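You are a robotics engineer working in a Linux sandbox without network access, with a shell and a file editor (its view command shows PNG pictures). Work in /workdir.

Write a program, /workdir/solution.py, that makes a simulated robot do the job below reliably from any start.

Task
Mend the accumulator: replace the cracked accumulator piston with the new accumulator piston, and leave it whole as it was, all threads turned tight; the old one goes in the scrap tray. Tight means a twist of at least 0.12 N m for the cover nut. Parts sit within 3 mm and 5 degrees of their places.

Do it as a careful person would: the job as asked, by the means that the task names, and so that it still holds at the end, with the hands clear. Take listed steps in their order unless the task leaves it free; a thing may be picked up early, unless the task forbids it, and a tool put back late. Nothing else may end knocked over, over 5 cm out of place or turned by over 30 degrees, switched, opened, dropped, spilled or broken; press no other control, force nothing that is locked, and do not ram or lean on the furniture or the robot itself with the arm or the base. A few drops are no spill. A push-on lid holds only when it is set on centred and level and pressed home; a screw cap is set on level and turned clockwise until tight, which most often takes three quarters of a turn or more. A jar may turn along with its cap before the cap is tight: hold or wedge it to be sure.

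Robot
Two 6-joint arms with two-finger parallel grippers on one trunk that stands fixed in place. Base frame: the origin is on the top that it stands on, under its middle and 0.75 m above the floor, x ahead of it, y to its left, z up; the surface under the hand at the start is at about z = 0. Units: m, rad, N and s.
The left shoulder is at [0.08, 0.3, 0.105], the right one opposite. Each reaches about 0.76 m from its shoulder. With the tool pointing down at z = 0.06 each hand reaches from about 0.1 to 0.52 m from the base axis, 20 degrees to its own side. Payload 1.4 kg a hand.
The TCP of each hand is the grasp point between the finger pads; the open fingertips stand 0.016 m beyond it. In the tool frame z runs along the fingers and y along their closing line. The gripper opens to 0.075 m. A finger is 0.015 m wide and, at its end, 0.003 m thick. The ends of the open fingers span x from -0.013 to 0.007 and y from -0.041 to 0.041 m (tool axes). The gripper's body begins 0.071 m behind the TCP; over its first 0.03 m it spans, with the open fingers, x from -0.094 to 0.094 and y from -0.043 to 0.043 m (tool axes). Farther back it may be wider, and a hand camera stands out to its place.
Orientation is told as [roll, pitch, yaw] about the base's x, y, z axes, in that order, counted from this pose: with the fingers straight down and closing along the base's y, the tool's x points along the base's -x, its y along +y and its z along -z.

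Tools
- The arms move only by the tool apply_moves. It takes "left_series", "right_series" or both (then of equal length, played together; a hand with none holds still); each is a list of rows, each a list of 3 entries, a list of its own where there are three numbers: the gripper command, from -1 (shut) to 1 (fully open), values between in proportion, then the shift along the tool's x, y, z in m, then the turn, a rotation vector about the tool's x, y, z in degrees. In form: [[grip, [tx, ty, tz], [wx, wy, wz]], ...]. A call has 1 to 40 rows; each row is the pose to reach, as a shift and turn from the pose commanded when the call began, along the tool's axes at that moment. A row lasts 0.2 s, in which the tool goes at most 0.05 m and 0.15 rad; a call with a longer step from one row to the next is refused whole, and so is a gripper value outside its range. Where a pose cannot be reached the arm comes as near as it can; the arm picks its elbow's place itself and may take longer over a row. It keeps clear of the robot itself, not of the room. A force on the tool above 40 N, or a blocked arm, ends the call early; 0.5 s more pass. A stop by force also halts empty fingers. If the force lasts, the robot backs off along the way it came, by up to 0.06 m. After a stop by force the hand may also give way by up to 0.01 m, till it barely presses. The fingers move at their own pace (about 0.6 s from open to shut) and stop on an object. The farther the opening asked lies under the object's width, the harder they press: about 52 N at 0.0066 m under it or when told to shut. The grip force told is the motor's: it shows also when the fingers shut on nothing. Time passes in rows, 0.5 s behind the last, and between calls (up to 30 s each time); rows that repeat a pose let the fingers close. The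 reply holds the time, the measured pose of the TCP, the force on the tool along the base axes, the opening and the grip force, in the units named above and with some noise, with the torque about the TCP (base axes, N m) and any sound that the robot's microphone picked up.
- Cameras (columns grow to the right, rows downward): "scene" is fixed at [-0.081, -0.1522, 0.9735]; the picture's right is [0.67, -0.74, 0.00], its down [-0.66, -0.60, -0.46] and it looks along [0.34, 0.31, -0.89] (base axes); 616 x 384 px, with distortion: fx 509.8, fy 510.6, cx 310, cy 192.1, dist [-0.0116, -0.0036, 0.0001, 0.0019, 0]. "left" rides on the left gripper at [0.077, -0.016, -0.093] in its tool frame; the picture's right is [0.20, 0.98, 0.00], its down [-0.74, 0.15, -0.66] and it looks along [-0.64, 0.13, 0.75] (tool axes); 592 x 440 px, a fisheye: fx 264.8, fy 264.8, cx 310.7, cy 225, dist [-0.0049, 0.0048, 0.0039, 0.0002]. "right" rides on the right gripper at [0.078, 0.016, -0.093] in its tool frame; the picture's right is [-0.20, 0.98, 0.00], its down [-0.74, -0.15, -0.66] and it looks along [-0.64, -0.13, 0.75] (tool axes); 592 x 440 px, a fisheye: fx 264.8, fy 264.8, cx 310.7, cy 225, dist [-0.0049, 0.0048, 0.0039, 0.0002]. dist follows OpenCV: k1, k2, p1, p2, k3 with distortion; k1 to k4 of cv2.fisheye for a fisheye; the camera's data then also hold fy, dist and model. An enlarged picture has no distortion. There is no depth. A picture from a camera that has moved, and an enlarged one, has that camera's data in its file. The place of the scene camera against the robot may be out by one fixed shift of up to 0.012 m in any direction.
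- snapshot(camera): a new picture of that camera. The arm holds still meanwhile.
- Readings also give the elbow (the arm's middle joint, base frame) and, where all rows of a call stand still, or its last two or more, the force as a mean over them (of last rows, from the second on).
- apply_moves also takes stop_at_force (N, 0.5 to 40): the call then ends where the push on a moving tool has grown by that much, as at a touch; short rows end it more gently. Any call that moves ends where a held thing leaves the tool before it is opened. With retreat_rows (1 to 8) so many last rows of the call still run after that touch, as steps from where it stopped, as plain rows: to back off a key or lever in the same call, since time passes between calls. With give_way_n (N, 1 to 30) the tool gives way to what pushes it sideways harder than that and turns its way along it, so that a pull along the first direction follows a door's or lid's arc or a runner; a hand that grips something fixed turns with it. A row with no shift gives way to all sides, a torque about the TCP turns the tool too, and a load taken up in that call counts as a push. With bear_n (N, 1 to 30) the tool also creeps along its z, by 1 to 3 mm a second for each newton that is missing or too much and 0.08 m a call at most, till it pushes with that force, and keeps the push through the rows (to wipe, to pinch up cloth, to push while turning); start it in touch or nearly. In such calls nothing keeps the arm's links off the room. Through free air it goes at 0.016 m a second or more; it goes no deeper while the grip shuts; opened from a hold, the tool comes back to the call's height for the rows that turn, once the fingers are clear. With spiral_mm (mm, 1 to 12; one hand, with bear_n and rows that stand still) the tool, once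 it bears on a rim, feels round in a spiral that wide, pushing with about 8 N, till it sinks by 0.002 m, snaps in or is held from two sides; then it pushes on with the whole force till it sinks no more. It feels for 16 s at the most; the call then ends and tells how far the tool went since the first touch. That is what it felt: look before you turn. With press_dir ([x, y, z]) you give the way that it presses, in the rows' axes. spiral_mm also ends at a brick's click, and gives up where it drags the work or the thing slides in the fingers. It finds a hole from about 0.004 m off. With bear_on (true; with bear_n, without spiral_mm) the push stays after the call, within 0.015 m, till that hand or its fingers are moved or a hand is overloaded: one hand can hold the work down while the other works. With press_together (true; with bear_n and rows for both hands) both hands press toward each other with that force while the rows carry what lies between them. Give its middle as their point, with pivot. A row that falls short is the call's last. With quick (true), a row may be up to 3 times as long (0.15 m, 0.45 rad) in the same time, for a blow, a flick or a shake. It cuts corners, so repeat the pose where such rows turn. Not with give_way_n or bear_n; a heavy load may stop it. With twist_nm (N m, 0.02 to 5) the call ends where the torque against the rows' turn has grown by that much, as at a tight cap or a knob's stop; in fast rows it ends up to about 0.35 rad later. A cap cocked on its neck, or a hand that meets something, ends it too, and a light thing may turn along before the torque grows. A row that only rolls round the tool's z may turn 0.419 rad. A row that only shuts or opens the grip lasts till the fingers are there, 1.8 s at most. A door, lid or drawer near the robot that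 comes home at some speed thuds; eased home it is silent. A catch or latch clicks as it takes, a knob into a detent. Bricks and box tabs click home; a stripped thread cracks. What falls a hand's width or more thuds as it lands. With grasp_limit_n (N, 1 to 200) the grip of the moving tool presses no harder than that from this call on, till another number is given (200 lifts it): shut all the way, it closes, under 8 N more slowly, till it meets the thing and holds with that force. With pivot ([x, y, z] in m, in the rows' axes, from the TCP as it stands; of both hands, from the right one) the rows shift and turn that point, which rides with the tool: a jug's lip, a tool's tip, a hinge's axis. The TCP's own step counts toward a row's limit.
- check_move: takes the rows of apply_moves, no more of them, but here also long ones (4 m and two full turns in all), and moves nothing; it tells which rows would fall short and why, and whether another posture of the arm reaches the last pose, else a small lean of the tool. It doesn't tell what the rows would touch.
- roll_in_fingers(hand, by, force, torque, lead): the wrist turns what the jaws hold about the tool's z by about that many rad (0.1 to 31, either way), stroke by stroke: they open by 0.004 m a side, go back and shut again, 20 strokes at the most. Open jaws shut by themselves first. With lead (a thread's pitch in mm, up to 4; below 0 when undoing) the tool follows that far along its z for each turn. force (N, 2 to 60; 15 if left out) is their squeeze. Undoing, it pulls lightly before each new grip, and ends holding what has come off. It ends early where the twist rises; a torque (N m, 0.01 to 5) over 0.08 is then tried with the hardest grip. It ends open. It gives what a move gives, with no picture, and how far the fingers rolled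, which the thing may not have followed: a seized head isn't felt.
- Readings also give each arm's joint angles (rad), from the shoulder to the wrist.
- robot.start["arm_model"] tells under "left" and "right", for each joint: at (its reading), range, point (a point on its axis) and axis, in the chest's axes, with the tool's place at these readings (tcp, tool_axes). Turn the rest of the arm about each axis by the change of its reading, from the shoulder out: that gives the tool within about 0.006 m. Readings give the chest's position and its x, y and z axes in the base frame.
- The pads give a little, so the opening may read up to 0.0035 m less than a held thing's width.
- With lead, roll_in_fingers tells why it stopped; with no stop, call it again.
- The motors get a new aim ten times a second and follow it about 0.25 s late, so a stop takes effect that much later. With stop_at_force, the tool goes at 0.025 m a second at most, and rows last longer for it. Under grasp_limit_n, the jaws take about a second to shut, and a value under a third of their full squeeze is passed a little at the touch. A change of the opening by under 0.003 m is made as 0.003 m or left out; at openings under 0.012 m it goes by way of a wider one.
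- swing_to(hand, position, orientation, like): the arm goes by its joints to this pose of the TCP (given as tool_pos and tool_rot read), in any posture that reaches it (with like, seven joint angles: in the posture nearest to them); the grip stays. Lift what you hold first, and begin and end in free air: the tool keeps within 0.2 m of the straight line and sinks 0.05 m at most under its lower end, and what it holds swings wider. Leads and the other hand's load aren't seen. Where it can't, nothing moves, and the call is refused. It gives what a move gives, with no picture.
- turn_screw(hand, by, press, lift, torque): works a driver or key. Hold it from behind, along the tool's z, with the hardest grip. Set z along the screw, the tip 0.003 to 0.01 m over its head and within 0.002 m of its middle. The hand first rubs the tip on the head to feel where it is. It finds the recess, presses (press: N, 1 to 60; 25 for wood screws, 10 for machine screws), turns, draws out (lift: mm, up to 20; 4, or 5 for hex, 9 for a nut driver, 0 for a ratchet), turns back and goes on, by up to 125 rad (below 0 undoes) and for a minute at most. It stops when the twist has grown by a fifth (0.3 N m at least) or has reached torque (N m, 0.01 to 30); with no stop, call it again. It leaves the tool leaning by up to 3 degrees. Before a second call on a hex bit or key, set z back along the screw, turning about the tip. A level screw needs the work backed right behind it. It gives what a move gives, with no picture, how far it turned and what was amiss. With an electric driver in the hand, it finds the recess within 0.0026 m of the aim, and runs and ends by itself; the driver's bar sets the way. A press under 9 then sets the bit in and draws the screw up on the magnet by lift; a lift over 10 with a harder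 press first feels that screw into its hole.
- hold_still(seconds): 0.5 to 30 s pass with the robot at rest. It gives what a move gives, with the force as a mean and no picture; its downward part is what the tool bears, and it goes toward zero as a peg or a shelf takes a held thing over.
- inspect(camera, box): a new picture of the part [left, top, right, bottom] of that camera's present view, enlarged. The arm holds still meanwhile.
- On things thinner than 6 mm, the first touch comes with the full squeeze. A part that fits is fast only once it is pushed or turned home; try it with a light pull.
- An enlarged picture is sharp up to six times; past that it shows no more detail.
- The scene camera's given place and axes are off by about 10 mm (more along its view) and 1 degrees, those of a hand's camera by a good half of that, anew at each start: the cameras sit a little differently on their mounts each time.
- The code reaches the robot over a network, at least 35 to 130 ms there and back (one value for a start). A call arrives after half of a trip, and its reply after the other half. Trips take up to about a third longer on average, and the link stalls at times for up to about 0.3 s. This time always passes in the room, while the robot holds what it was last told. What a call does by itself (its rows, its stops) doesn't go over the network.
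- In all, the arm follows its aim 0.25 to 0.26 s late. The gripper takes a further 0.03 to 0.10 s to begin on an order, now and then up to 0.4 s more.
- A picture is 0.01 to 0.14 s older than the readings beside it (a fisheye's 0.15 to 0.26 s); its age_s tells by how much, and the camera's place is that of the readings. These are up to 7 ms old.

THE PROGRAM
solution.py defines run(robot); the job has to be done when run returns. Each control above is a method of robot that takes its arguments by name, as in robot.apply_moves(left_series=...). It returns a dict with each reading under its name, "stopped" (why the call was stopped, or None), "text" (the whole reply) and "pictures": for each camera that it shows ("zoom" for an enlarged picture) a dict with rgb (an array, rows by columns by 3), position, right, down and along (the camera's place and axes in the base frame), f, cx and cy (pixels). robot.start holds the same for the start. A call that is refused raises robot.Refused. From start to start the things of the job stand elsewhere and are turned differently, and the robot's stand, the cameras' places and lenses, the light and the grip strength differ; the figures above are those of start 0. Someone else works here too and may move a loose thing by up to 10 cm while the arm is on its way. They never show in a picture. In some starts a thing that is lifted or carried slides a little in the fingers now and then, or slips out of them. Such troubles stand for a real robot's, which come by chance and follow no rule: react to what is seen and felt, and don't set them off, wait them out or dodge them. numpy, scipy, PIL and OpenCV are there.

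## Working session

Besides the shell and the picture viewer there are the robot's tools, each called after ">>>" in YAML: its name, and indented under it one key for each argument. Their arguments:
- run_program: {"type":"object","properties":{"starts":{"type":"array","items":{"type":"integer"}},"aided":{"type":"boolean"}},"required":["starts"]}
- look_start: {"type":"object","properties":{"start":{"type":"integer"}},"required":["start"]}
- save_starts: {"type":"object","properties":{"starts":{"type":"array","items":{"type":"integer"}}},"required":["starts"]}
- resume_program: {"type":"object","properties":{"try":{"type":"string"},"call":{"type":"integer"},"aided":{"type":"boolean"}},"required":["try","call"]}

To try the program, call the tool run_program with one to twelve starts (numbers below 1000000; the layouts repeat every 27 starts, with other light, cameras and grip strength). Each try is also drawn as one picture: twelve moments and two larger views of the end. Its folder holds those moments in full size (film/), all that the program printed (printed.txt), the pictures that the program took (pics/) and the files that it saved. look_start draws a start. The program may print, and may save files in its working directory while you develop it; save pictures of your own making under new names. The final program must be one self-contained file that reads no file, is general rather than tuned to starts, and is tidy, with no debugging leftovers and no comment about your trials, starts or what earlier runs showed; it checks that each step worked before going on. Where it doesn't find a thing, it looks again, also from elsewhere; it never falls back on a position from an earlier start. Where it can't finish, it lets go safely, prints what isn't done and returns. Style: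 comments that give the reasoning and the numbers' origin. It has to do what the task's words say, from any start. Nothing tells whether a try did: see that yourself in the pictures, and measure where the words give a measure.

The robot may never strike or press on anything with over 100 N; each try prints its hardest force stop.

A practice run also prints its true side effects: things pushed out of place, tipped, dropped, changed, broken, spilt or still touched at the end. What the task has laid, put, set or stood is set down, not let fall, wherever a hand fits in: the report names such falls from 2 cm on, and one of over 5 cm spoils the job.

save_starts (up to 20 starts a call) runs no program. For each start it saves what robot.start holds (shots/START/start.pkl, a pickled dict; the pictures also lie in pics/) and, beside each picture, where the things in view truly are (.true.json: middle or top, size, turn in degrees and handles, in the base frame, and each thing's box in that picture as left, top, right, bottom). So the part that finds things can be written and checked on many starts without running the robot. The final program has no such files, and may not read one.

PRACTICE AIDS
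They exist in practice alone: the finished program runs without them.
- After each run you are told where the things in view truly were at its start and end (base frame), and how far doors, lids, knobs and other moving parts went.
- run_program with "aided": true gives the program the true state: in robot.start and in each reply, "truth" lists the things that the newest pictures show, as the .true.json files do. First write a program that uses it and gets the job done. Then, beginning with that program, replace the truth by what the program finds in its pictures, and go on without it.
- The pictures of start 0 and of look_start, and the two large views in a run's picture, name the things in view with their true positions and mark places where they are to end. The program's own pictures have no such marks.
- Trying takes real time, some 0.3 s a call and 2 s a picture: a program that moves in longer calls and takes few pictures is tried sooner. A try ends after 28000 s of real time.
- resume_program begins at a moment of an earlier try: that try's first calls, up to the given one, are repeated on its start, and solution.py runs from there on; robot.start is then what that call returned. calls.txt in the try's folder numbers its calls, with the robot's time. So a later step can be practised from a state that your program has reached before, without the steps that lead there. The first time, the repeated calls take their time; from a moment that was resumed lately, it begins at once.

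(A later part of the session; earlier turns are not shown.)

```bash
cd /workdir; cat src/d_arm.py
```

```text
# ---------------------------------------------------------------- one arm

JOINTS = [0, 1, 3, 4, 5, 6]             # the readings' third joint is a fixed one
# Friction holds each joint till its aim lies this far off (rad; measured by reversing each joint).
STICK = np.array([0.006, 0.020, 0.012, 0.012, 0.0125, 0.012])
# A run-up: more than each joint's backlash of 0.005 rad, and some 6 mm downward for the hand.
RUN_UP = np.array([0.010, 0.010, 0.012, -0.022, 0.010, 0.010])
FULL = 0.075                            # the gripper's opening


class Stuck(Exception):
    """The job cannot go on; the text says why."""


class Beyond(Stuck):
    """This arm cannot do a thing, but the other one might."""


def read_tool(reply, side):
    return frame(Rot.from_euler("xyz", reply[side + "_tool_rot"]).as_matrix() @ DOWN, reply[side + "_tool_pos"])


class Chain:
    """An arm's kinematics, from the robot's own model of it."""

    def __init__(self, start, side):
        model = start["arm_model"][side]
        chest = frame(np.array(start["chest axes"]).T, start["chest position"])
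        self.rest, self.range = np.array(model["at"])[JOINTS], np.array(model["range"])[JOINTS].T
        self.points = put(chest, np.array(model["point"])[JOINTS])
        self.axes = unit(np.array(model["axis"])[JOINTS]) @ chest[:3, :3].T
        U, _, V = np.linalg.svd(np.array(model["tool_axes"]).T)
        self.home, self.base = chest @ frame(U @ V, model["tcp"]), self.points[0, :2]

    def links(self, q):
        """The tool's pose, with the point and the axis of each joint."""
        T, points, axes = np.eye(4), [], []
        turns = Rot.from_rotvec(self.axes * (q - self.rest)[:, None]).as_matrix()
        for p, a, R in zip(self.points, self.axes, turns):
            points.append(put(T, p))
            axes.append(T[:3, :3] @ a)
            T = T @ frame(R, p - R @ p)
        return T @ self.home, np.array(points), np.array(axes)

    def tool(self, q):
        return self.links(q)[0]

    def joints(self, T, q):
        """The joint angles near q that give the pose T, limits aside; None if there are none."""
        for _ in range(25):
            now, points, axes = self.links(q)
            miss = np.r_[T[:3, 3] - now[:3, 3], Rot.from_matrix(T[:3, :3] @ now[:3, :3].T).as_rotvec()]
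            if np.abs(miss).max() < 1e-5:
                return q
            J = np.c_[np.cross(axes, now[:3, 3] - points), axes].T
            change = np.linalg.solve(J.T @ J + 1e-7 * np.eye(6), J.T @ miss)
            q = q + change * min(1, 0.4 / np.abs(change).max())
        return None

    def bearing(self, p):
        return azimuth(p[:2] - self.base)

    def span(self, p):
        return np.linalg.norm(p[:2] - self.base)

    def polar(self, T):
        """Bearing, distance, height, lean (two parts) and roll: paths run straight in these."""
        b = self.bearing(T[:3, 3])
        R = turn(0, 0, -b) @ T[:3, :3] @ DOWN
        lean = unit(np.array([-R[1, 2], R[0, 2]])) * np.arccos(min(1, R[2, 2]))
        return np.r_[b, self.span(T[:3, 3]), T[2, 3], lean, yaw_of(frame(turn(*-lean, 0) @ R))]

    def cartesian(self, u):
        return frame(turn(0, 0, u[0]) @ turn(u[3], u[4], 0) @ turn(0, 0, u[5]) @ DOWN,
                     np.r_[self.base + u[1] * np.array([np.cos(u[0]), np.sin(u[0])]), u[2]])


class Hand:
    """Moves one arm to true poses.

    The joints truly stand at their readings plus an offset, which is learnt from pictures of the
    bolted-down accumulator. Each aim is put ahead of the wanted angle by the joint's friction and
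    by its sag under load, which is learnt from where it comes to rest.
    """

    def __init__(self, robot, side):
        self.robot, self.side, self.chain = robot, side, Chain(robot.start, side)
        self.offset, self.sag, self.way = np.zeros((3, 6))
        self._read(robot.start)
        self.aim, self.opening = self.chain.tool(self.q), self.width
        self.adrift, self.ready = True, False       # see settle(); ready once camera and offsets are measured
        self.lens = robot.start["pictures"][side]
        self.mount = inv(read_tool(robot.start, side)) @ camera_pose(self.lens)

    def _read(self, reply):
        self.reply = reply
        self.q = self.chain.joints(read_tool(reply, self.side), np.array(reply[self.side + "_joint angles"])[JOINTS])
        self.width = reply[self.side + "_grip_width"]

    @property
    def pose(self):
        return self.chain.tool(self.q + self.offset)

    def _joints(self, u):
        """The readings for a polar pose, or None where the wrist's pitch or the elbow forbids it."""
        guess = self.chain.rest.copy()
        guess[[0, 5]] = self.chain.axes[0, 2] * u[[0, 5]] * [1, -1]        # the two arms are mirrored
        q = self.chain.joints(self.chain.cartesian(u), guess)
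        if q is not None:
            q = q - self.offset
            # Room is left for the friction's lead, and the elbow stays clear of being stretched.
            if q[3] < self.chain.range[1, 3] - 0.03 and q[2] > 0.3:
                return q
        return None

    def _solve(self, u):
        """Far out and high up the fingers cannot point down: leans them outward as little as will do."""
        q, low, high = self._joints(u), 0.0, 0.9
        for _ in range(0 if q is not None else 8):
            lean = (low + high) / 2
            found = self._joints(u - [0, 0, 0, 0, lean, 0])
            q, low, high = (q, lean, high) if found is None else (found, low, lean)
        if q is None:
            raise Beyond("a place is out of the arm's reach")
        return q

    def _rows(self, poses):
        grip = float(np.clip(2 * self.opening / FULL - 1, -1, 1))
        rows, last = [], np.zeros(3)
        for T in poses:
            d = gap(inv(self.aim) @ T)
            other = d[3:] - 2 * np.pi * unit(d[3:])         # the same turn, past half a circle
            last = other if np.linalg.norm(other - last) < np.linalg.norm(d[3:] - last) else d[3:]
            rows.append([grip, d[:3].tolist(), np.degrees(last).tolist()])
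        return {self.side + "_series": rows}

    def _send(self, aims, **options):
        """Plays poses as rows, split to a row's limits (0.05 m, 0.15 rad; thrice that if quick)."""
        limit = np.array([0.045, 0.135]) * (3 if options.get("quick") else 1)
        poses = []
        for A, B in zip([self.aim] + aims, aims):
            d = gap(inv(A) @ B)
            n = max(1, int(np.ceil((np.linalg.norm(d.reshape(2, 3), axis=1) / limit).max())))
            poses += [A @ step(d * (k + 1) / n) for k in range(n)]
        for k in range(0, len(poses), 40):
            self._read(self.robot.apply_moves(**self._rows(poses[k:k + 40]), **options))
            self.aim = poses[k:k + 40][-1]
            if self.reply["stopped"] or "out of reach" in self.reply["text"]:
                self.aim, self.adrift = self.chain.tool(self.q), True
                return False
        return True

    def settle(self):
        """Rows count from the commanded pose, which a stop leaves known only roughly: sets it anew."""
        if self.adrift:
            aim, like = self._aim(self.q), np.insert(self.q, 2, 0).tolist()
            self._read(self.robot.swing_to(hand=self.side, position=aim[:3, 3].tolist(), like=like,
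                                           orientation=Rot.from_matrix(aim[:3, :3] @ DOWN).as_euler("xyz").tolist()))
            self.aim, self.adrift = aim, False

    def _way(self, goals, pace, swing):
        """The polar poses along a way through goals, at most pace (m) and swing (rad) apart."""
        way = [self.chain.polar(self.pose)]
        for goal in goals:
            a, b = way[-1], self.chain.polar(goal)
            d = b - a
            length = np.linalg.norm(d[:3] * [max(a[1], b[1]), 1, 1])
            n = int(np.ceil(max(length / pace, (abs(d[0] + d[5]) + 2 * np.linalg.norm(d[3:5])) / swing, 1e-6)))
            way += [a + d * (k + 1) / n for k in range(n)] + [b]    # the repeat keeps the corner
        return way

    def _path(self, goals, pace, swing):
        return np.array([self.q] + [self._solve(u) for u in self._way(goals, pace, swing)[1:]])

    def holds(self, T, lean=0.0):
        """Whether the arm takes that pose with no more than so much lean added."""
        return any(self._joints(self.chain.polar(T) - [0, 0, 0, 0, a, 0]) is not None for a in {0.0, lean})

    def poses(self, *goals):
        """The poses that the hand passes on its way through the goals."""
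        return [self.chain.cartesian(u) for u in self._way(goals, 0.025, 0.2)]

    def can(self, *goals):
        """Whether the way through the goals is in reach and clear of the robot itself."""
        try:
            q = self._path(goals, 0.05, 0.3)[1:]
        except Beyond:
            return False
        if ((q < self.chain.range[0]) | (q > self.chain.range[1])).any():
            return False
        # The aims stray from these poses by some mm. So the way is tried 8 mm nearer to the arm's
        # foot, and its end also about 1 cm farther out and to both sides.
        poses = [self.chain.cartesian(self.chain.polar(self.chain.tool(a)) - [0, 0.008, 0, 0, 0, 0])
                 for a in q[::-1 - len(q) // 37][::-1]]
        strays = [(0.025, 0, 0, 0, 0, 0), (-0.025, 0, 0, 0, 0, 0), (0, 0.027, -0.04, 0, 0, 0)]
        rows = self._rows(poses + [self.chain.tool(q[-1] + stray) for stray in strays])
        return "every row is in reach" in self.robot.check_move(**rows)["text"]

    def move(self, *goals, pace=0.03, swing=0.25, exact=False, **options):
        """Goes through the goals; False if it was stopped.

        An exact move ends with a short run-up from above, in which each joint always turns the same
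        way. Friction and backlash then repeat, so that its miss can be learnt for the next one.
        """
        q = self._path(goals, pace, swing)
        if exact:
            q = np.r_[q[:-2], q[-1] - np.outer([1, 1, 1, 0.6, 0.3, 0], RUN_UP)]
        aims = []
        for before, angles in zip(q, q[1:]):
            self.way = np.clip(self.way + (angles - before) / 0.0015, -1, 1)    # reverses within 3 mrad
            aims.append(self._aim(angles + self.way * STICK))
        if swing > 0.135:
            options["quick"] = True
        done = self._send(aims, **options)
        if done and exact:
            self.sag = np.clip(self.sag + 0.9 * (q[-1] - self.q), -0.04, 0.04)
        return done

    def _aim(self, q):
        return self.chain.tool(np.clip(q + self.sag, *(self.chain.range + [[0.004], [-0.004]])))

    def grip(self, opening):
        if opening != self.opening:
            self.opening = opening
            self._send([self.aim])

    def twist(self, angle):
        """Rolls the aim on, clockwise as seen from above, and holds it there for a steady reading."""
        self._send([self.aim @ flat(0, 0, 0, angle)] * 3)

    def correct(self, change):
        """Takes in that the hand truly lies at change @ pose."""
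        self.offset = self.chain.joints(change @ self.pose, self.q + self.offset) - self.q

    def look(self, at, radius):
        """An enlarged picture of the space within radius of a point, by the fisheye's law."""
        d = put(inv(self.pose @ self.mount), at)
        uv = self.lens["f"] * np.arctan2(np.linalg.norm(d[:2]), d[2]) * unit(d[:2]) + [self.lens["cx"], self.lens["cy"]]
        half, size = self.lens["f"] * np.arcsin(min(radius / np.linalg.norm(d), 0.6)), self.lens["rgb"].shape[1::-1]
        uv = np.clip(uv, half / 2, size - half / 2)
        part = np.clip([uv - half, uv + half], 0, size).astype(int).ravel().tolist()
        return View(self.robot.inspect(camera=self.side, box=part)["pictures"]["zoom"], self.pose @ self.mount)

    def calibrate(self):
        """The camera's given place is up to 20 mm off; the fingers that it sees tell where it is."""
        terms = []
        for opening in (FULL, 0.040, 0.014):
            self.grip(opening)
            view = self.look(put(self.pose, (-0.004, 0, -0.006)), 0.05)
            view.pose = self.mount
            terms.append((view, make_fingers(self.width)))
        shifts = lattice([0.028] * 3, 0.0014)
        scores = sum(rate(view, shape, [np.eye(4)], shifts, 0.0014)[0] for view, shape in terms)
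        tool, match = fit(terms, np.eye(4), [0.008] * 3 + [0.006] * 3, frame(p=shifts[scores.argmax()]))
        say("calibrate %.2f" % match, mm(tool))  #D
        if match > 0.8:
            self.mount = inv(tool) @ self.mount
        return match > 0.8
```

```bash
cd /workdir; cat src/e_bench.py
```

```text
# ---------------------------------------------------------------- the things, and where they are

TRAVEL = 0.098          # what moves about stays this high: 16 mm over the accumulator's top
TIP, PAD = 0.016, 0.012     # the fingertips, and the middle of a grip, lie this far beyond the TCP
SIDE = 0.45             # the wall is 0.56 m or more to the side, and the gripper reaches 0.1 m from its TCP
# How far a fit may move a thing from its guess: shifts (m), tilts and turn (rad).
STANDING = (0.005, 0.005, 0.003, 0.015, 0.015, 0.15)
LYING = (0.003, 0.003, 0.003, 0.1, 0.1, 0.1)
SIGHTED = (0.005, 0.005, 0.005, 0.02, 0.02, 0.02)
GRIPPED = (0.0012, 0.0012, 0.003, 0.03, 0.03, 0.08)
SEATED = (0.0006, 0.0006, 0.002, 0.01, 0.01, 0.15)
# Things rate 0.55 to 0.95. Look-alikes rate under 0.3 on the table, and up to 0.65 among the
# accumulator's many edges; an overturned nut rates up to 0.72 as an upright one.
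SEEN, PERCHED, SURE = 0.45, 0.7, 0.8


def lies_on_side(T):
    return abs(T[2, 2]) < 0.7


class Thing:
    """A loose thing. It looks the same after a turn by period (0 if it is round).

    It is taken with the TCP grip above its foot, from that opening, and then reads width. seat is
    its place in the accumulator's frame, and falls are the ways it can lie other than upright.
    """

    def __init__(self, name, shape, tint, period, grip=0.0, opening=0.0, width=(0, 0), seat=None, falls=()):
        self.name, self.shape, self.tint, self.period = name, shape, tint, period
        self.grip, self.opening, self.width, self.seat, self.falls = grip, opening, width, seat, falls
        self.pitch = max(0.0015, 0.08 * shape.radius)       # of a search for it
        self.pose, self.fitted = None, seat is not None     # pose: where it was last seen
        self.level = 0.0                                    # the height of what it lies on

    @property
    def centre(self):
        return put(self.pose, self.shape.middle)

    @property
    def upright(self):
        return self.pose[2, 2] > 0.7

    def turns(self, T):
        """T and its turns on the spot, so close that the outline moves by little more than a search's pitch."""
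        period, spot = 2 * np.pi if lies_on_side(T) else self.period, frame(p=put(T, self.shape.middle))
        n = int(np.ceil(period * self.shape.radius / (1.5 * self.pitch)))
        return [spot @ flat(0, 0, 0, wrap(k * period / n, period)) @ inv(spot) @ T for k in range(n)] or [T]

    def square(self, yaw):
        """The heading nearest to yaw at which the pads lie flat against it."""
        if lies_on_side(self.pose):
            return yaw + wrap(azimuth(self.pose[:3, 2]) - yaw, np.pi)
        if self.shape is NUT:
            return yaw + wrap(azimuth(self.pose[:3, 0]) - yaw, self.period)
        return yaw

    def grasp(self, yaw, lean):
        """The hand's pose on it. On a fallen part, leaning fingertips end just above the table."""
        if self.upright:
            p = self.pose[:3, 3] + (0, 0, self.grip - PAD)
        else:
            p = np.r_[self.centre[:2], put(self.pose, self.shape.points)[:, 2].min() + 0.0075]
        return stance(p, yaw, lean) @ flat(0, 0, -PAD)


class Bench:
    """What is known of the work place, and the looks that keep it true.

    The accumulator is bolted down, so its pose (base) fixes the frame of all other poses.
    """

    def __init__(self, robot):
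        self.robot, self.hands = robot, [Hand(robot, "left"), Hand(robot, "right")]
        self.main = self.hand = self.hands[0]       # the arm for the accumulator, and the one now at work
        self.base, self.leaflets = None, []
        # The grips leave the fingertips 3 to 4 mm above whatever lies round each fitted part. The
        # widths are the parts' own, less up to 3.5 mm for the pads; a nut may be held by its flange.
        self.nuts = [Thing("cover nut", NUT, brass, np.pi / 3, 0.0205, 0.028, (0.0128, 0.0195), flat(*c, DECK),
                           [NUT.tipped(np.pi), NUT.tipped(1.75, np.pi / 6)]) for c in circle(STUD_R, 3)]
        self.cover = Thing("cover", COVER, grey, THIRD, 0.027, 0.056, (0.034, 0.040), flat(0, 0, SEAT))
        self.spring = Thing("spring", SPRING, brass, 0, 0.028, 0.044, (0.020, 0.026), flat(0, 0, SPRING_Z),
                            [SPRING.tipped(np.pi / 2)])
        self.old, self.new = (Thing(name, PISTON, tint, 0, 0.043, 0.040, (0.0128, 0.0175), flat(0, 0, PISTON_Z))
                              for name, tint in (("cracked piston", brown), ("new piston", white)))
        self.new.fitted = False
        self.tray = Thing("scrap tray", TRAY, scarlet, np.pi)
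        self.things = self.nuts + [self.cover, self.spring, self.old, self.new, self.tray]
        # The thing in the fingers, and its pose in the tool's frame: when it was gripped, and now.
        self.load, self.gripped, self.held = None, None, None
        # The table in cells of 5 mm, which of them are known to be bare, and where parts are to be laid.
        self.cells = lattice((0.3, 0.6, 0), 0.005) + (0.3, 0, 0)
        self.bare, self.places = np.zeros(len(self.cells), bool), {}

    @property
    def body(self):
        return CLOSED_BODY if self.cover.fitted else OPEN_BODY

    def solids(self, *but):
        """Shape and pose of all that stands about, save the things named."""
        fixed = [(OPEN_BODY, self.base)] * (OPEN_BODY not in but) + [(LEAFLET, T) for T in self.leaflets]
        return fixed + [(t.shape, t.pose) for t in self.things if t.pose is not None and t not in (self.load, *but)]

    def clearance(self, T, opening, *but):
        """How near the hand at T comes to what stands about."""
        points = put(T, hand_points(opening))
        return min(shape.distance(put(inv(at), points)).min() for shape, at in self.solids(*but))

    def leeway(self, poses):
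        """How near hand and load come to a leaflet, the only thing that they cannot pass over."""
        points = hand_points(FULL)
        if self.load:
            points = np.r_[points, put(self.held, self.load.shape.points)]
        return min((LEAFLET.distance(put(inv(at) @ T, points)).min() for at in self.leaflets for T in poses), default=1)

    def dress(self, view, *but):
        """Tells a hand camera's view where it is and what stands in its way."""
        pose = self.hand.pose
        view.pose, view.blockers = pose @ self.hand.mount, self.solids(*but) + [(make_fingers(self.hand.width), pose)]
        if self.load and self.load not in but:
            view.blockers.append((self.load.shape, pose @ self.held))
        return view

    # ---- the accumulator

    def overview(self):
        """Finds accumulator, leaflets, tray and new piston with the scene camera; False if one is missing."""
        view = View(self.robot.snapshot(camera="scene")["pictures"]["scene"])
        self.leaflets = find_leaflets(view) or self.leaflets
        area, level = (0.27, 0.42, 0), (0.005, 0.005, 0.002, 0.003, 0.003, 0.1)
        turns = [flat(0.28, 0, 0, yaw) for yaw in np.arange(60) * np.pi / 30]
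        found, rating = search(view, CLOSED_BODY, turns, lattice((0.2, 0.36, 0), 0.005), 0.005, level, tries=4)
        say("scene acc %.2f" % rating, mm(found))  #D
        if rating < 0.55:
            return False
        thirds = [found @ flat(0, 0, 0, k * THIRD) for k in range(3)]
        found = thirds[rate(view, PLATE, thirds, np.zeros((1, 3)), 0.003).argmax()]
        self.set_base(flat(*found[:2, 3], 0, yaw_of(found)))
        view.blockers = [(CLOSED_BODY, self.base)]
        for thing, pitch in ((self.tray, 0.006), (self.new, 0.003)):
            found, rating = search(view, thing.shape, thing.turns(flat(0.28, 0)), lattice(area, pitch), pitch, level,
                                   thing.tint)
            say("scene", thing.name, "%.2f" % rating, mm(found))  #D
            if rating > SEEN:
                thing.pose = flat(*found[:2, 3], 0, yaw_of(found))
        return bool(self.leaflets) and self.tray.pose is not None and self.new.pose is not None

    def set_base(self, base, change=np.eye(4)):
        """Puts the accumulator there, and moves all else that was seen by change."""
        self.base, self.leaflets = base, [change @ T for T in self.leaflets]
        for thing in self.things:
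            if thing.fitted or thing.pose is not None:
                thing.pose = base @ thing.seat if thing.fitted else change @ thing.pose

    def anchor(self):
        """A hand's first sight of the accumulator, which may be 3 cm and some degrees off.

        The joints are to blame (0.03 rad), and for the first hand also the scene camera (12 mm and
        1 degree), so the difference is shared between them in that proportion.
        """
        hand, base = self.hand, self.base
        view = self.dress(hand.look(put(base, (0, 0, 0.04)), 0.11), OPEN_BODY, self.cover, *self.nuts)
        turns = [base @ flat(0, 0, 0, yaw) for yaw in (-0.16, -0.08, 0, 0.08, 0.16)]
        seen, rating = search(view, self.body, turns, lattice((0.055, 0.055, 0.036), 0.004), 0.004,
                              [0.01] * 3 + [0.06] * 3, tries=4)
        say("anchor %.2f" % rating, mm(inv(base) @ seen))  #D
        if rating < 0.5:
            return False
        from_tool, doubt = inv(hand.pose) @ seen, np.array([0.012, 0.012, 0.02]) * (1 if hand is self.main else 0.01)

        def moved(x):
            return base @ flat(x[6], x[7], 0, x[8])

        def misfit(x):
            miss = gap(inv(moved(x)) @ hand.chain.tool(hand.q + x[:6]) @ from_tool)
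            return np.r_[miss[:3] / 0.0005, miss[3:] / 0.003, x[:6] / 0.03, x[6:] / doubt]

        x = least_squares(misfit, np.zeros(9), x_scale=0.01).x
        hand.offset = x[:6]
        self.set_base(moved(x), moved(x) @ inv(base))
        say("   offsets", x.round(3), mm(self.base))  #D
        return True

    def sight(self):
        """Looks at the accumulator, and corrects by it where the hand is and how it holds its load."""
        for _ in range(2):
            view = self.hand.look(put(self.base, (0, 0, 0.05)), 0.075)
            self.dress(view, OPEN_BODY, *[self.cover] * self.cover.fitted)
            for span, pitch, tries, enough in ((0.005, 0.0025, 1, 0.55), (0.027, 0.003, 3, 0.45)):
                shifts = lattice([span] * 3, pitch)
                seen, rating = search(view, self.body, [self.base], shifts, pitch, SIGHTED, tries=tries)
                note("sight", rating, inv(self.base) @ seen)  #D
                # Hand and load hide up to half of it, so only the rest is judged.
                if HIDDEN + (rating - HIDDEN) / max(view.share(self.body, seen), 0.35) > enough:
                    self.hand.correct(self.base @ inv(seen))
                    if self.load:
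                        self.measure(view)
                    return view
        raise Stuck("the accumulator cannot be made out")

    # ---- the parts

    def measure(self, view):
        """Finds the load in the fingers anew: it may have been pushed in a little, or slid out to their tips."""
        pose, load = self.hand.pose, self.load
        within = 2 * load.shape.middle[2] - (load.grip - TIP)
        shifts = np.outer(np.arange(-0.006, within + 0.004, 0.001), (0, 0, -1))
        seen, rating = search(self.dress(view, load), load.shape, [pose @ self.gripped], shifts, 0.0015, GRIPPED, tries=2)
        note("held " + load.name, rating, inv(pose) @ seen @ frame(DOWN))  #D
        if rating > 0.35 and view.share(load.shape, seen) > 0.4:
            self.held = inv(pose) @ seen

    def at_seat(self, view, thing):
        """Whether the picture shows a part in its seat, or a nut on its stud; notes its pose if so."""
        rise = (FREE - DECK) * (thing in self.nuts)
        guess = self.base @ raised(thing.seat, rise / 2)
        tint, shape = brass if thing.tint is brass else None, {PISTON: STEM, COVER: BOSS}.get(thing.shape, thing.shape)
        seen, rating = search(self.dress(view, thing), shape, thing.turns(guess) if tint else [guess],
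                              lattice((0, 0, rise / 2 + 0.001), 0.001), 0.001, SEATED, tint, False, 2)
        note("seat " + thing.name, rating, inv(self.base @ thing.seat) @ seen)  #D
        off = gap(inv(guess) @ seen)
        if rating < SEEN or np.linalg.norm(off[:2]) > 0.003 or abs(off[2]) > rise / 2 + 0.0025:
            return False
        thing.pose = seen
        return True

    def match(self, view, thing, guess, span, level):
        """The pose and rating of a thing that lies as in guess, but turned and moved by up to span."""
        seen, rating = search(view, thing.shape, thing.turns(guess), lattice((span, span, 0), thing.pitch),
                              thing.pitch, LYING if lies_on_side(guess) else STANDING, thing.tint, level == 0)
        note("spot %s %.0f" % (thing.name, span * 1000), rating, seen)  #D
        return seen, rating

    def spot(self, thing, span):
        """Takes a close look at a thing: whether it is within span of where it last was. Notes its pose."""
        before, view = thing.centre, self.hand.look(thing.centre, thing.shape.radius + 0.035)
        seen, rating = self.match(self.dress(view, thing), thing, thing.pose, span, thing.level)
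        if rating > SEEN:
            thing.pose = seen
        return rating > SEEN and np.linalg.norm((thing.centre - before)[:2]) < span

    def seek(self, view, thing, around, span, levels):
        """Whether the picture shows a thing near a point, lying in any way on one of those levels. Notes its pose."""
        best = least = PERCHED if any(levels) else SEEN
        yaw = 0 if thing.pose is None else yaw_of(thing.pose)
        self.dress(view, thing)
        for rest, level in product((np.eye(4), *thing.falls), levels):
            if best < SURE:
                seen, rating = self.match(view, thing, flat(*around[:2], level, yaw) @ rest, span, level)
                if rating > best:
                    best, thing.pose, thing.level = rating, seen, level
        return best > least

    # ---- the table

    def chart(self, view):
        """Notes which cells of the table a picture shows to be bare: its own grey, without edges."""
        near = np.linalg.norm(self.cells - view.pose[:3, 3], axis=1) < 0.36
        near[near] = self.dress(view).shows(self.cells[near], 0.004)
        edges = cv2.blur(np.sqrt((view.gx ** 2 + view.gy ** 2).mean(2)), (7, 7))
        uv = view.pixel(self.cells[near])[None]
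        self.bare[near] = (sample(bare(*view.colours()), uv) > 0.5)[0] & (sample(edges, uv) < 0.035)[0]

    def margins(self, thing, places):
        """For each cell, the room that would be left round a part laid there and round the fingers."""
        grid = self.bare.reshape(-1, np.count_nonzero(self.cells[:, 0] == self.cells[0, 0])).astype(np.uint8)
        grid = cv2.medianBlur(grid, 3)              # single cells are only stains
        free = cv2.distanceTransform(np.pad(grid, 1), cv2.DIST_L2, 5)[1:-1, 1:-1].ravel() * 0.005
        for shape, T in self.solids(thing) + [(t.shape, T) for t, T in places.items()]:
            if shape in (TRAY, LEAFLET):
                gaps = shape.distance(put(inv(T), self.cells))
            else:
                gaps = np.linalg.norm(self.cells[:, :2] - T[:2, 3], axis=1) - shape.radius
            # The fingers widen upward, so tall things need more room.
            free = np.minimum(free, gaps - {OPEN_BODY: 0.015, LEAFLET: 0.03}.get(shape, 0))
        return free - max(thing.shape.radius, 0.028)

    def plan(self, things, wanted, hands):
        """Gives parts places that these hands reach, with up to the margin wanted; returns the margin.

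        A place lies near the accumulator, and if it can where the fingers still get at the part,
        straight down, after someone has moved it by 10 cm. The largest part chooses first.
        """
        x, y, _ = self.cells.T
        spans = np.array([np.linalg.norm(self.cells[:, :2] - hand.chain.base, axis=1) for hand in hands])
        usable = ((spans > 0.18) & (spans < 0.43)).all(0) & (x > 0.13) & (np.abs(y) < SIDE)
        awkward = np.maximum(np.abs(spans - 0.29) - 0.05, 0).max(0) + np.maximum(0.2 - x, 0)
        cost = np.linalg.norm(self.cells - self.base[:3, 3], axis=1) + 8 * awkward
        for margin in np.arange(wanted, 0.004, -0.006):
            places = {t: T for t, T in self.places.items() if t not in things}
            for thing in sorted(things, key=lambda t: -t.shape.radius):
                fits = usable & (self.margins(thing, places) >= margin)
                if not fits.any():
                    break
                places[thing] = frame(p=self.cells[np.where(fits, cost, np.inf).argmin()])
            else:
                self.places = places
                say("plan %.3f" % margin, [(T[:2, 3] * 1000).round().tolist() for T in places.values()])  #D
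                return margin
        return 0
```

```bash
cd /workdir; sed -n 1,310p src/f_job.py
```

```text
# ---------------------------------------------------------------- the job

PITCH = 0.00125         # of the studs' thread
TWIST = 0.25            # N m: twice what is asked, since the reading is good to only about 0.1 N m
WRIST = 6.2             # N m per rad that the wrist's roll lags its aim (measured against a tight nut)
LEANS = np.linspace(0, 0.6, 6)      # at 0.6 rad the gripper's body is still 1.5 cm above the fingertips
ROLLS = np.array([0, 1, -1, 2, -2, 3, -3]) * np.pi / 6


class Lost(Exception):
    """A part is not where it should be, so that its step begins anew; the text says what was noticed."""


class Job(Bench):
    """The steps of the repair. One arm does them; the other helps with what is out of its reach."""

    # ---- getting about

    def go(self, *goals, **options):
        """A move through free air that has to arrive, load and all."""
        arrived = self.hand.move(*goals, **options)
        self.check_load()
        if not arrived:
            why = self.hand.reply["stopped"]
            raise Stuck(f"the arm was stopped on its way ({why})") if why else Beyond("a place is out of reach")

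    def check_load(self):
        if self.load and self.hand.width < self.load.width[0] - 0.002:
            self.load.pose, self.load = self.hand.pose @ self.held, None
            raise Lost("slipped from the fingers")
        if self.load and "left the tool" in (self.hand.reply["stopped"] or ""):
            raise Lost("came loose in the fingers")

    def height(self):
        """The TCP's height for travel."""
        return TRAVEL + (max(self.held[2, 3], TIP) if self.load else TIP)

    def route(self, goal):
        """Up, over and down, drawn in as far as the leaflets demand.

        Nearer than 0.2 m to its foot the arm has no room to roll the hand.
        """
        chain, z, ways = self.hand.chain, self.height(), []
        top = [np.r_[u[:2], max(z, u[2]), u[3:]] for u in map(chain.polar, (self.hand.pose, goal))]
        for most in (np.inf, 0.28, 0.24, 0.2):
            swing = [np.r_[u[0], np.clip(u[1], 0.2, most), u[2:]] for u in top if not 0.2 <= u[1] <= most]
            ways.append([chain.cartesian(u) for u in top[:1] + swing + top[1:]] + [goal])
        return max(ways, key=lambda way: min(round(self.leeway(self.hand.poses(*way)), 3), 0.025))

    def reaches(self, goal, *further):
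        """Whether the hand can travel to goal, and on from there."""
        way = self.route(goal) + list(further)
        return self.leeway(self.hand.poses(*way)) > 0 and self.hand.can(*way)

    def travel(self, goal):
        way = self.route(goal)
        if self.hand.adrift:
            self.go(way[0], pace=0.015)
            self.hand.settle()
        note("leeway", 0, flat(0, len(way) / 1000, self.leeway(self.hand.poses(*way))))  #D
        self.go(*way, exact=True)

    def reach(self, goal, tolerance):
        """After an exact move: makes up for what the readings say is missing. Height matters less."""
        for _ in range(3):
            if np.linalg.norm((goal - self.hand.pose)[:3, 3] * [1, 1, 0.6]) > tolerance:
                self.go(goal, pace=0.012, exact=True)

    def park(self, hand, bearing=0.5):
        """Lifts an arm, draws it in to 0.2 m from its foot, and turns it away from the middle."""
        u, away = hand.chain.polar(hand.pose), bearing * np.sign(hand.chain.base[1])
        ways = [[hand.chain.cartesian(np.r_[b, r, max(z, u[2]), 0, 0, roll])
                 for b, r, roll in ((u[0], u[1], u[5]), (u[0], 0.2, 0), (away, 0.2, 0))] for z in (0.2, 0.3)]
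        hand.move(*max(ways, key=lambda way: min(self.leeway(hand.poses(*way)), 0.01)))

    def vantage(self, p, z=0.135):
        """A pose over p, or as near as the leaflets and the arm's reach allow; the camera looks ahead."""
        chain, z = self.hand.chain, max(z, self.height())
        spans = [*np.arange(min(chain.span(p), 0.44), 0.21, -0.02), 0.21]
        poses = [chain.cartesian(np.r_[chain.bearing(p), span, z, 0, 0, 0]) for span in spans]
        return next((T for T in poses if self.leeway([T]) > 0.03), poses[-1])

    def look_at(self, p, radius):
        """Goes to where the camera sees p, and takes a picture; None if the hand cannot get there."""
        if not self.reaches(self.vantage(p)):
            return None
        self.travel(self.vantage(p))
        return self.hand.look(np.r_[p[:2], 0], radius)

    def fan(self, spans, first):
        """Points across the bench in front of the arm, those near first ahead."""
        chain = self.hand.chain
        points = [chain.cartesian(np.r_[b * np.sign(chain.base[1]), r, 0, 0, 0, 0])[:3, 3]
                  for r in spans for b in np.arange(-1.3, 1.1, 0.15 / r)]
        return sorted((p for p in points if abs(p[1]) < SIDE), key=lambda p: np.linalg.norm(p[:2] - first[:2]))

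    def use(self, hand):
        """Puts that arm to work. At first it has to measure its camera's place and its joints' offsets."""
        if hand is not self.hand:
            self.park(self.hand)
            self.hand = hand
        if hand.ready:
            return
        centre = self.base[:3, 3]
        for p in [hand.pose[:3, 3]] + self.fan([0.26], centre):
            self.travel(self.vantage(p, 0.15))
            if hand.calibrate():
                break
        else:
            raise Stuck("the hand's camera does not make out the fingers")
        hand.grip(self.cover.opening)
        for roll in (0, 0.6, -0.6):
            self.travel(self.vantage(centre, 0.15) @ flat(0, 0, 0, roll))
            if self.anchor():
                hand.ready = True
                self.behold()
                return
        raise Stuck("the accumulator cannot be made out")

    def behold(self):
        self.travel(self.vantage(self.base[:3, 3], 0.125))
        return self.sight()

    # ---- finding things

    def survey(self):
        """Finds what there is, picks the arm for the accumulator, and plans where each part is laid down."""
        for bearing in (0.5, 0.9, 0.0):
            for hand in self.hands:
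                self.park(hand, bearing)
            if self.overview():
                break
        if self.base is None:
            raise Stuck("the accumulator is not to be seen")
        # The left arm has the free side of the bench, so it takes the job unless it is clearly farther.
        self.hands.sort(key=lambda hand: hand.chain.span(self.base[:3, 3]) - 0.02 * (hand.side == "left"))
        self.main = self.hand = self.hands[0]
        if bearing < 0.5:
            self.park(self.hands[1])
        self.use(self.main)
        self.scout(self.nuts + [self.cover, self.spring], 0.035)

    def scout(self, things, margin, *helpers):
        """Looks over the bench till these parts have places, with nearly that margin if it can be had."""
        hands = [self.hand, *helpers]
        for p in self.fan([0.29], self.base[:3, 3]):
            if self.plan(things, margin, hands) > 0.75 * margin:
                return
            view = self.look_at(p, 0.15)
            if view:
                self.chart(view)
        if not self.plan(things, margin, hands):
            raise Stuck("there is no room to lay a part down")

    def find(self, thing):
        """Looks for a thing round where it last was, on the accumulator and in the tray, then all over the bench."""
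        last, looks = self.base[:3, 3], []
        if thing.pose is not None:
            last = thing.centre
            perches = [(self.base, (0.005, SEAT, DECK, STUD_TOP)), (self.tray.pose, (TRAY_FLOOR,))]
            looks = [(last, (0.02, 0.12), (0,))] + [
                (T[:3, 3], (0.06,), levels) for T, levels in perches
                if thing is not self.tray and T is not None and apart(T, thing.pose) < 0.15]
        for p, spans, levels in looks + [(p, (0.12,), (0,)) for p in self.fan([0.23, 0.38], last)]:
            view = self.look_at(p, 0.12 + 0.5 * thing.shape.radius)
            if view and any(self.seek(view, thing, p, span, levels) for span in spans):
                return
        raise Beyond(f"the {thing.name} is not to be found")

    # ---- taking things

    def approach(self, thing, leans):
        """The most natural heading and lean (the first is best) that leave the hand room at a loose part.

        The fingers lean about their closing line, so that they still lie flat against the part.
        """
        bearing, options = self.hand.chain.bearing(thing.centre), []
        for yaw, lean in product({round(thing.square(bearing + roll), 6) for roll in ROLLS}, leans):
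            T = thing.grasp(yaw, lean)
            room = self.clearance(T, self.hand.opening, thing)
            # A part on its side comes upright only from a grip that does not point toward its top.
            fitting = not lies_on_side(thing.pose) or T[:3, 2] @ thing.pose[:3, 2] < 0.4
            if fitting and room > 0.002 and self.hand.holds(raised(T, 0.012)):
                cost = abs(yaw - bearing) + 6 * abs(abs(lean) - leans[0]) + 200 * max(0.012 - room, 0)
                options.append((cost, yaw, lean))
        for _, yaw, lean in sorted(options):
            if self.reaches(thing.grasp(yaw, lean)):
                say("   approach %.0f lean %.2f" % (np.degrees(yaw - bearing), lean))  #D
                return yaw, lean
        raise Beyond(f"the hand cannot get at the {thing.name}")

    def shut(self, thing):
        """Closes on a part; False, with the fingers open again, if the width is not the part's."""
        hand = self.hand
        hand.grip(thing.width[0])       # shut all the way at once, a finger would strike a fixed part with 40 N
        hand.grip(0)
        say("   shut", thing.name, hand.width, hand.reply[hand.side + "_grip_force"])  #D
        if not thing.width[0] <= hand.width <= thing.width[1]:
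            hand.grip(thing.opening)
            return False
        self.load, self.gripped = thing, inv(hand.pose) @ thing.pose
        self.gripped[1, 3] = 0          # the pads centre it
        self.held = self.gripped
        return True

    def lift(self):
        """Draws the load straight up, slowly while it may still be in its guide."""
        start, thing = self.hand.pose, self.load
        self.hand.move(raised(start, 0.03), pace=0.006, swing=0.1)
        self.check_load()
        if self.hand.pose[2, 3] < start[2, 3] + 0.02:
            raise Stuck(f"the {thing.name} does not come away")
        thing.fitted = False

    def take_out(self, thing, lean):
        """Takes a part from its seat in the accumulator."""
        hand, thing.pose = self.hand, self.base @ thing.seat
        hand.grip(thing.opening)
        grasps = (thing.grasp(hand.chain.bearing(thing.centre) + roll, lean) for roll in ROLLS)
        goal = next((T for T in grasps if self.reaches(T)), None)
        if goal is None:
            raise Beyond(f"the hand cannot get at the {thing.name}")
        self.travel(raised(goal, 0.03))
        self.reach(raised(goal, 0.03), 0.003)
        if self.at_seat(self.sight(), thing):
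            self.reach(raised(goal, 0.003), 0.001)
            self.sight()
            self.reach(goal, 0.0008)
            if self.shut(thing):
                return self.lift()
        raise Lost("was not met in its seat")

    def take(self, thing, leans):
        """Comes down on a loose part and lifts it. It may be moved meanwhile, so each look must agree with the last."""
        yaw, lean = self.approach(thing, leans)
        self.travel(raised(thing.grasp(yaw, lean), 0.035))
        for rise, allowed in ((0.035, 0.015), (0.008, 0.005)):
            self.reach(raised(thing.grasp(yaw, lean), rise), 0.002)
            if not self.spot(thing, allowed):
                return False
            yaw = thing.square(yaw)
        self.reach(thing.grasp(yaw, lean), 0.0008)
        if self.shut(thing):
            self.lift()
        return self.load is thing

    def turn_up(self, thing):
        """Turns a fallen part by 1.2 rad, from where it tips onto its foot, or from its head onto its side.

        The fingers take it leaning one way and let go leaning the other. The wrist does that only
        across the arm, and the gripper needs room; else the part is first carried to where it can.
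        """
        self.scout([thing], 0.1)
        place = self.places.pop(thing)[:3, 3]
        if self.take(thing, (LEANS[-1], -LEANS[-1], 0)):
            grip = self.hand.pose
            lean = np.arcsin(grip[:3, 2] @ turn(0, 0, heading(grip))[:, 0])
            goals = [stance(place, self.hand.chain.bearing(place) + roll, -lean) @ flat(0, 0, -PAD) for roll in ROLLS]
            goals = [raised(T, max(-put(T @ self.held, thing.shape.points)[:, 2].min(), 0.0075)) for T in goals[::-1]]
            goals = (T for T in goals if self.hand.holds(T, 0.1) and self.clearance(T, thing.opening) > 0.005)
            goal = next((T for T in goals if self.reaches(T)), None)
            if goal is None:
                raise Stuck(f"there is no room to stand the {thing.name} up")
            self.travel(raised(goal, 0.03))
            self.lower(goal)

    def pick_up(self, thing, least):
        """Takes a part from wherever it lies, upright and with the fingers leaning by least or more."""
        for _ in range(9):
            self.hand.grip(thing.opening + 0.008)
            self.find(thing)
            if not thing.upright:
                self.turn_up(thing)
            elif self.take(thing, LEANS[LEANS >= least]):
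                return
        raise Stuck(f"the {thing.name} cannot be picked up")

    # ---- putting things down

    def carrying(self, place, yaw):
        """The pose in which the hand faces yaw and has its load upright at a place."""
        level = flat(*place[:3, 3]) @ inv(self.held)
        return flat(*place[:3, 3], yaw - heading(level)) @ inv(self.held)

    def hold_over(self, place, yaws=None):
        """A pose that holds the load at a place, with room for the hand; yaws are its headings, the best first."""
        if yaws is None:
            yaws = self.hand.chain.bearing(place[:3, 3]) + ROLLS
        poses = [self.carrying(place, yaw) for yaw in yaws]
        costs = [0.25 * k + 200 * max(0.012 - self.clearance(T, self.load.opening, self.tray), 0)
                 + 2 * (not self.hand.holds(T)) for k, T in enumerate(poses)]
        for k in np.argsort(costs):
            if self.hand.holds(poses[k], 0.15) and self.reaches(poses[k]):
                return poses[k]
        raise Beyond(f"there is no way to bring the {self.load.name} to its place")

    def press(self, goal, beyond=0.005):
        """Lowers the load to just beyond goal, and tells how far above that aim it came to rest.

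        The arm gives about 2 N per mm, so this is a light touch that needs no force reading.
        """
        aim = raised(goal, -beyond)
        self.hand.move(aim, pace=0.004, swing=0.1)
        self.check_load()
        return self.hand.pose[2, 3] - aim[2, 3]

    def let_go(self):
        """Eases the push, opens, and rises clear of the part."""
```

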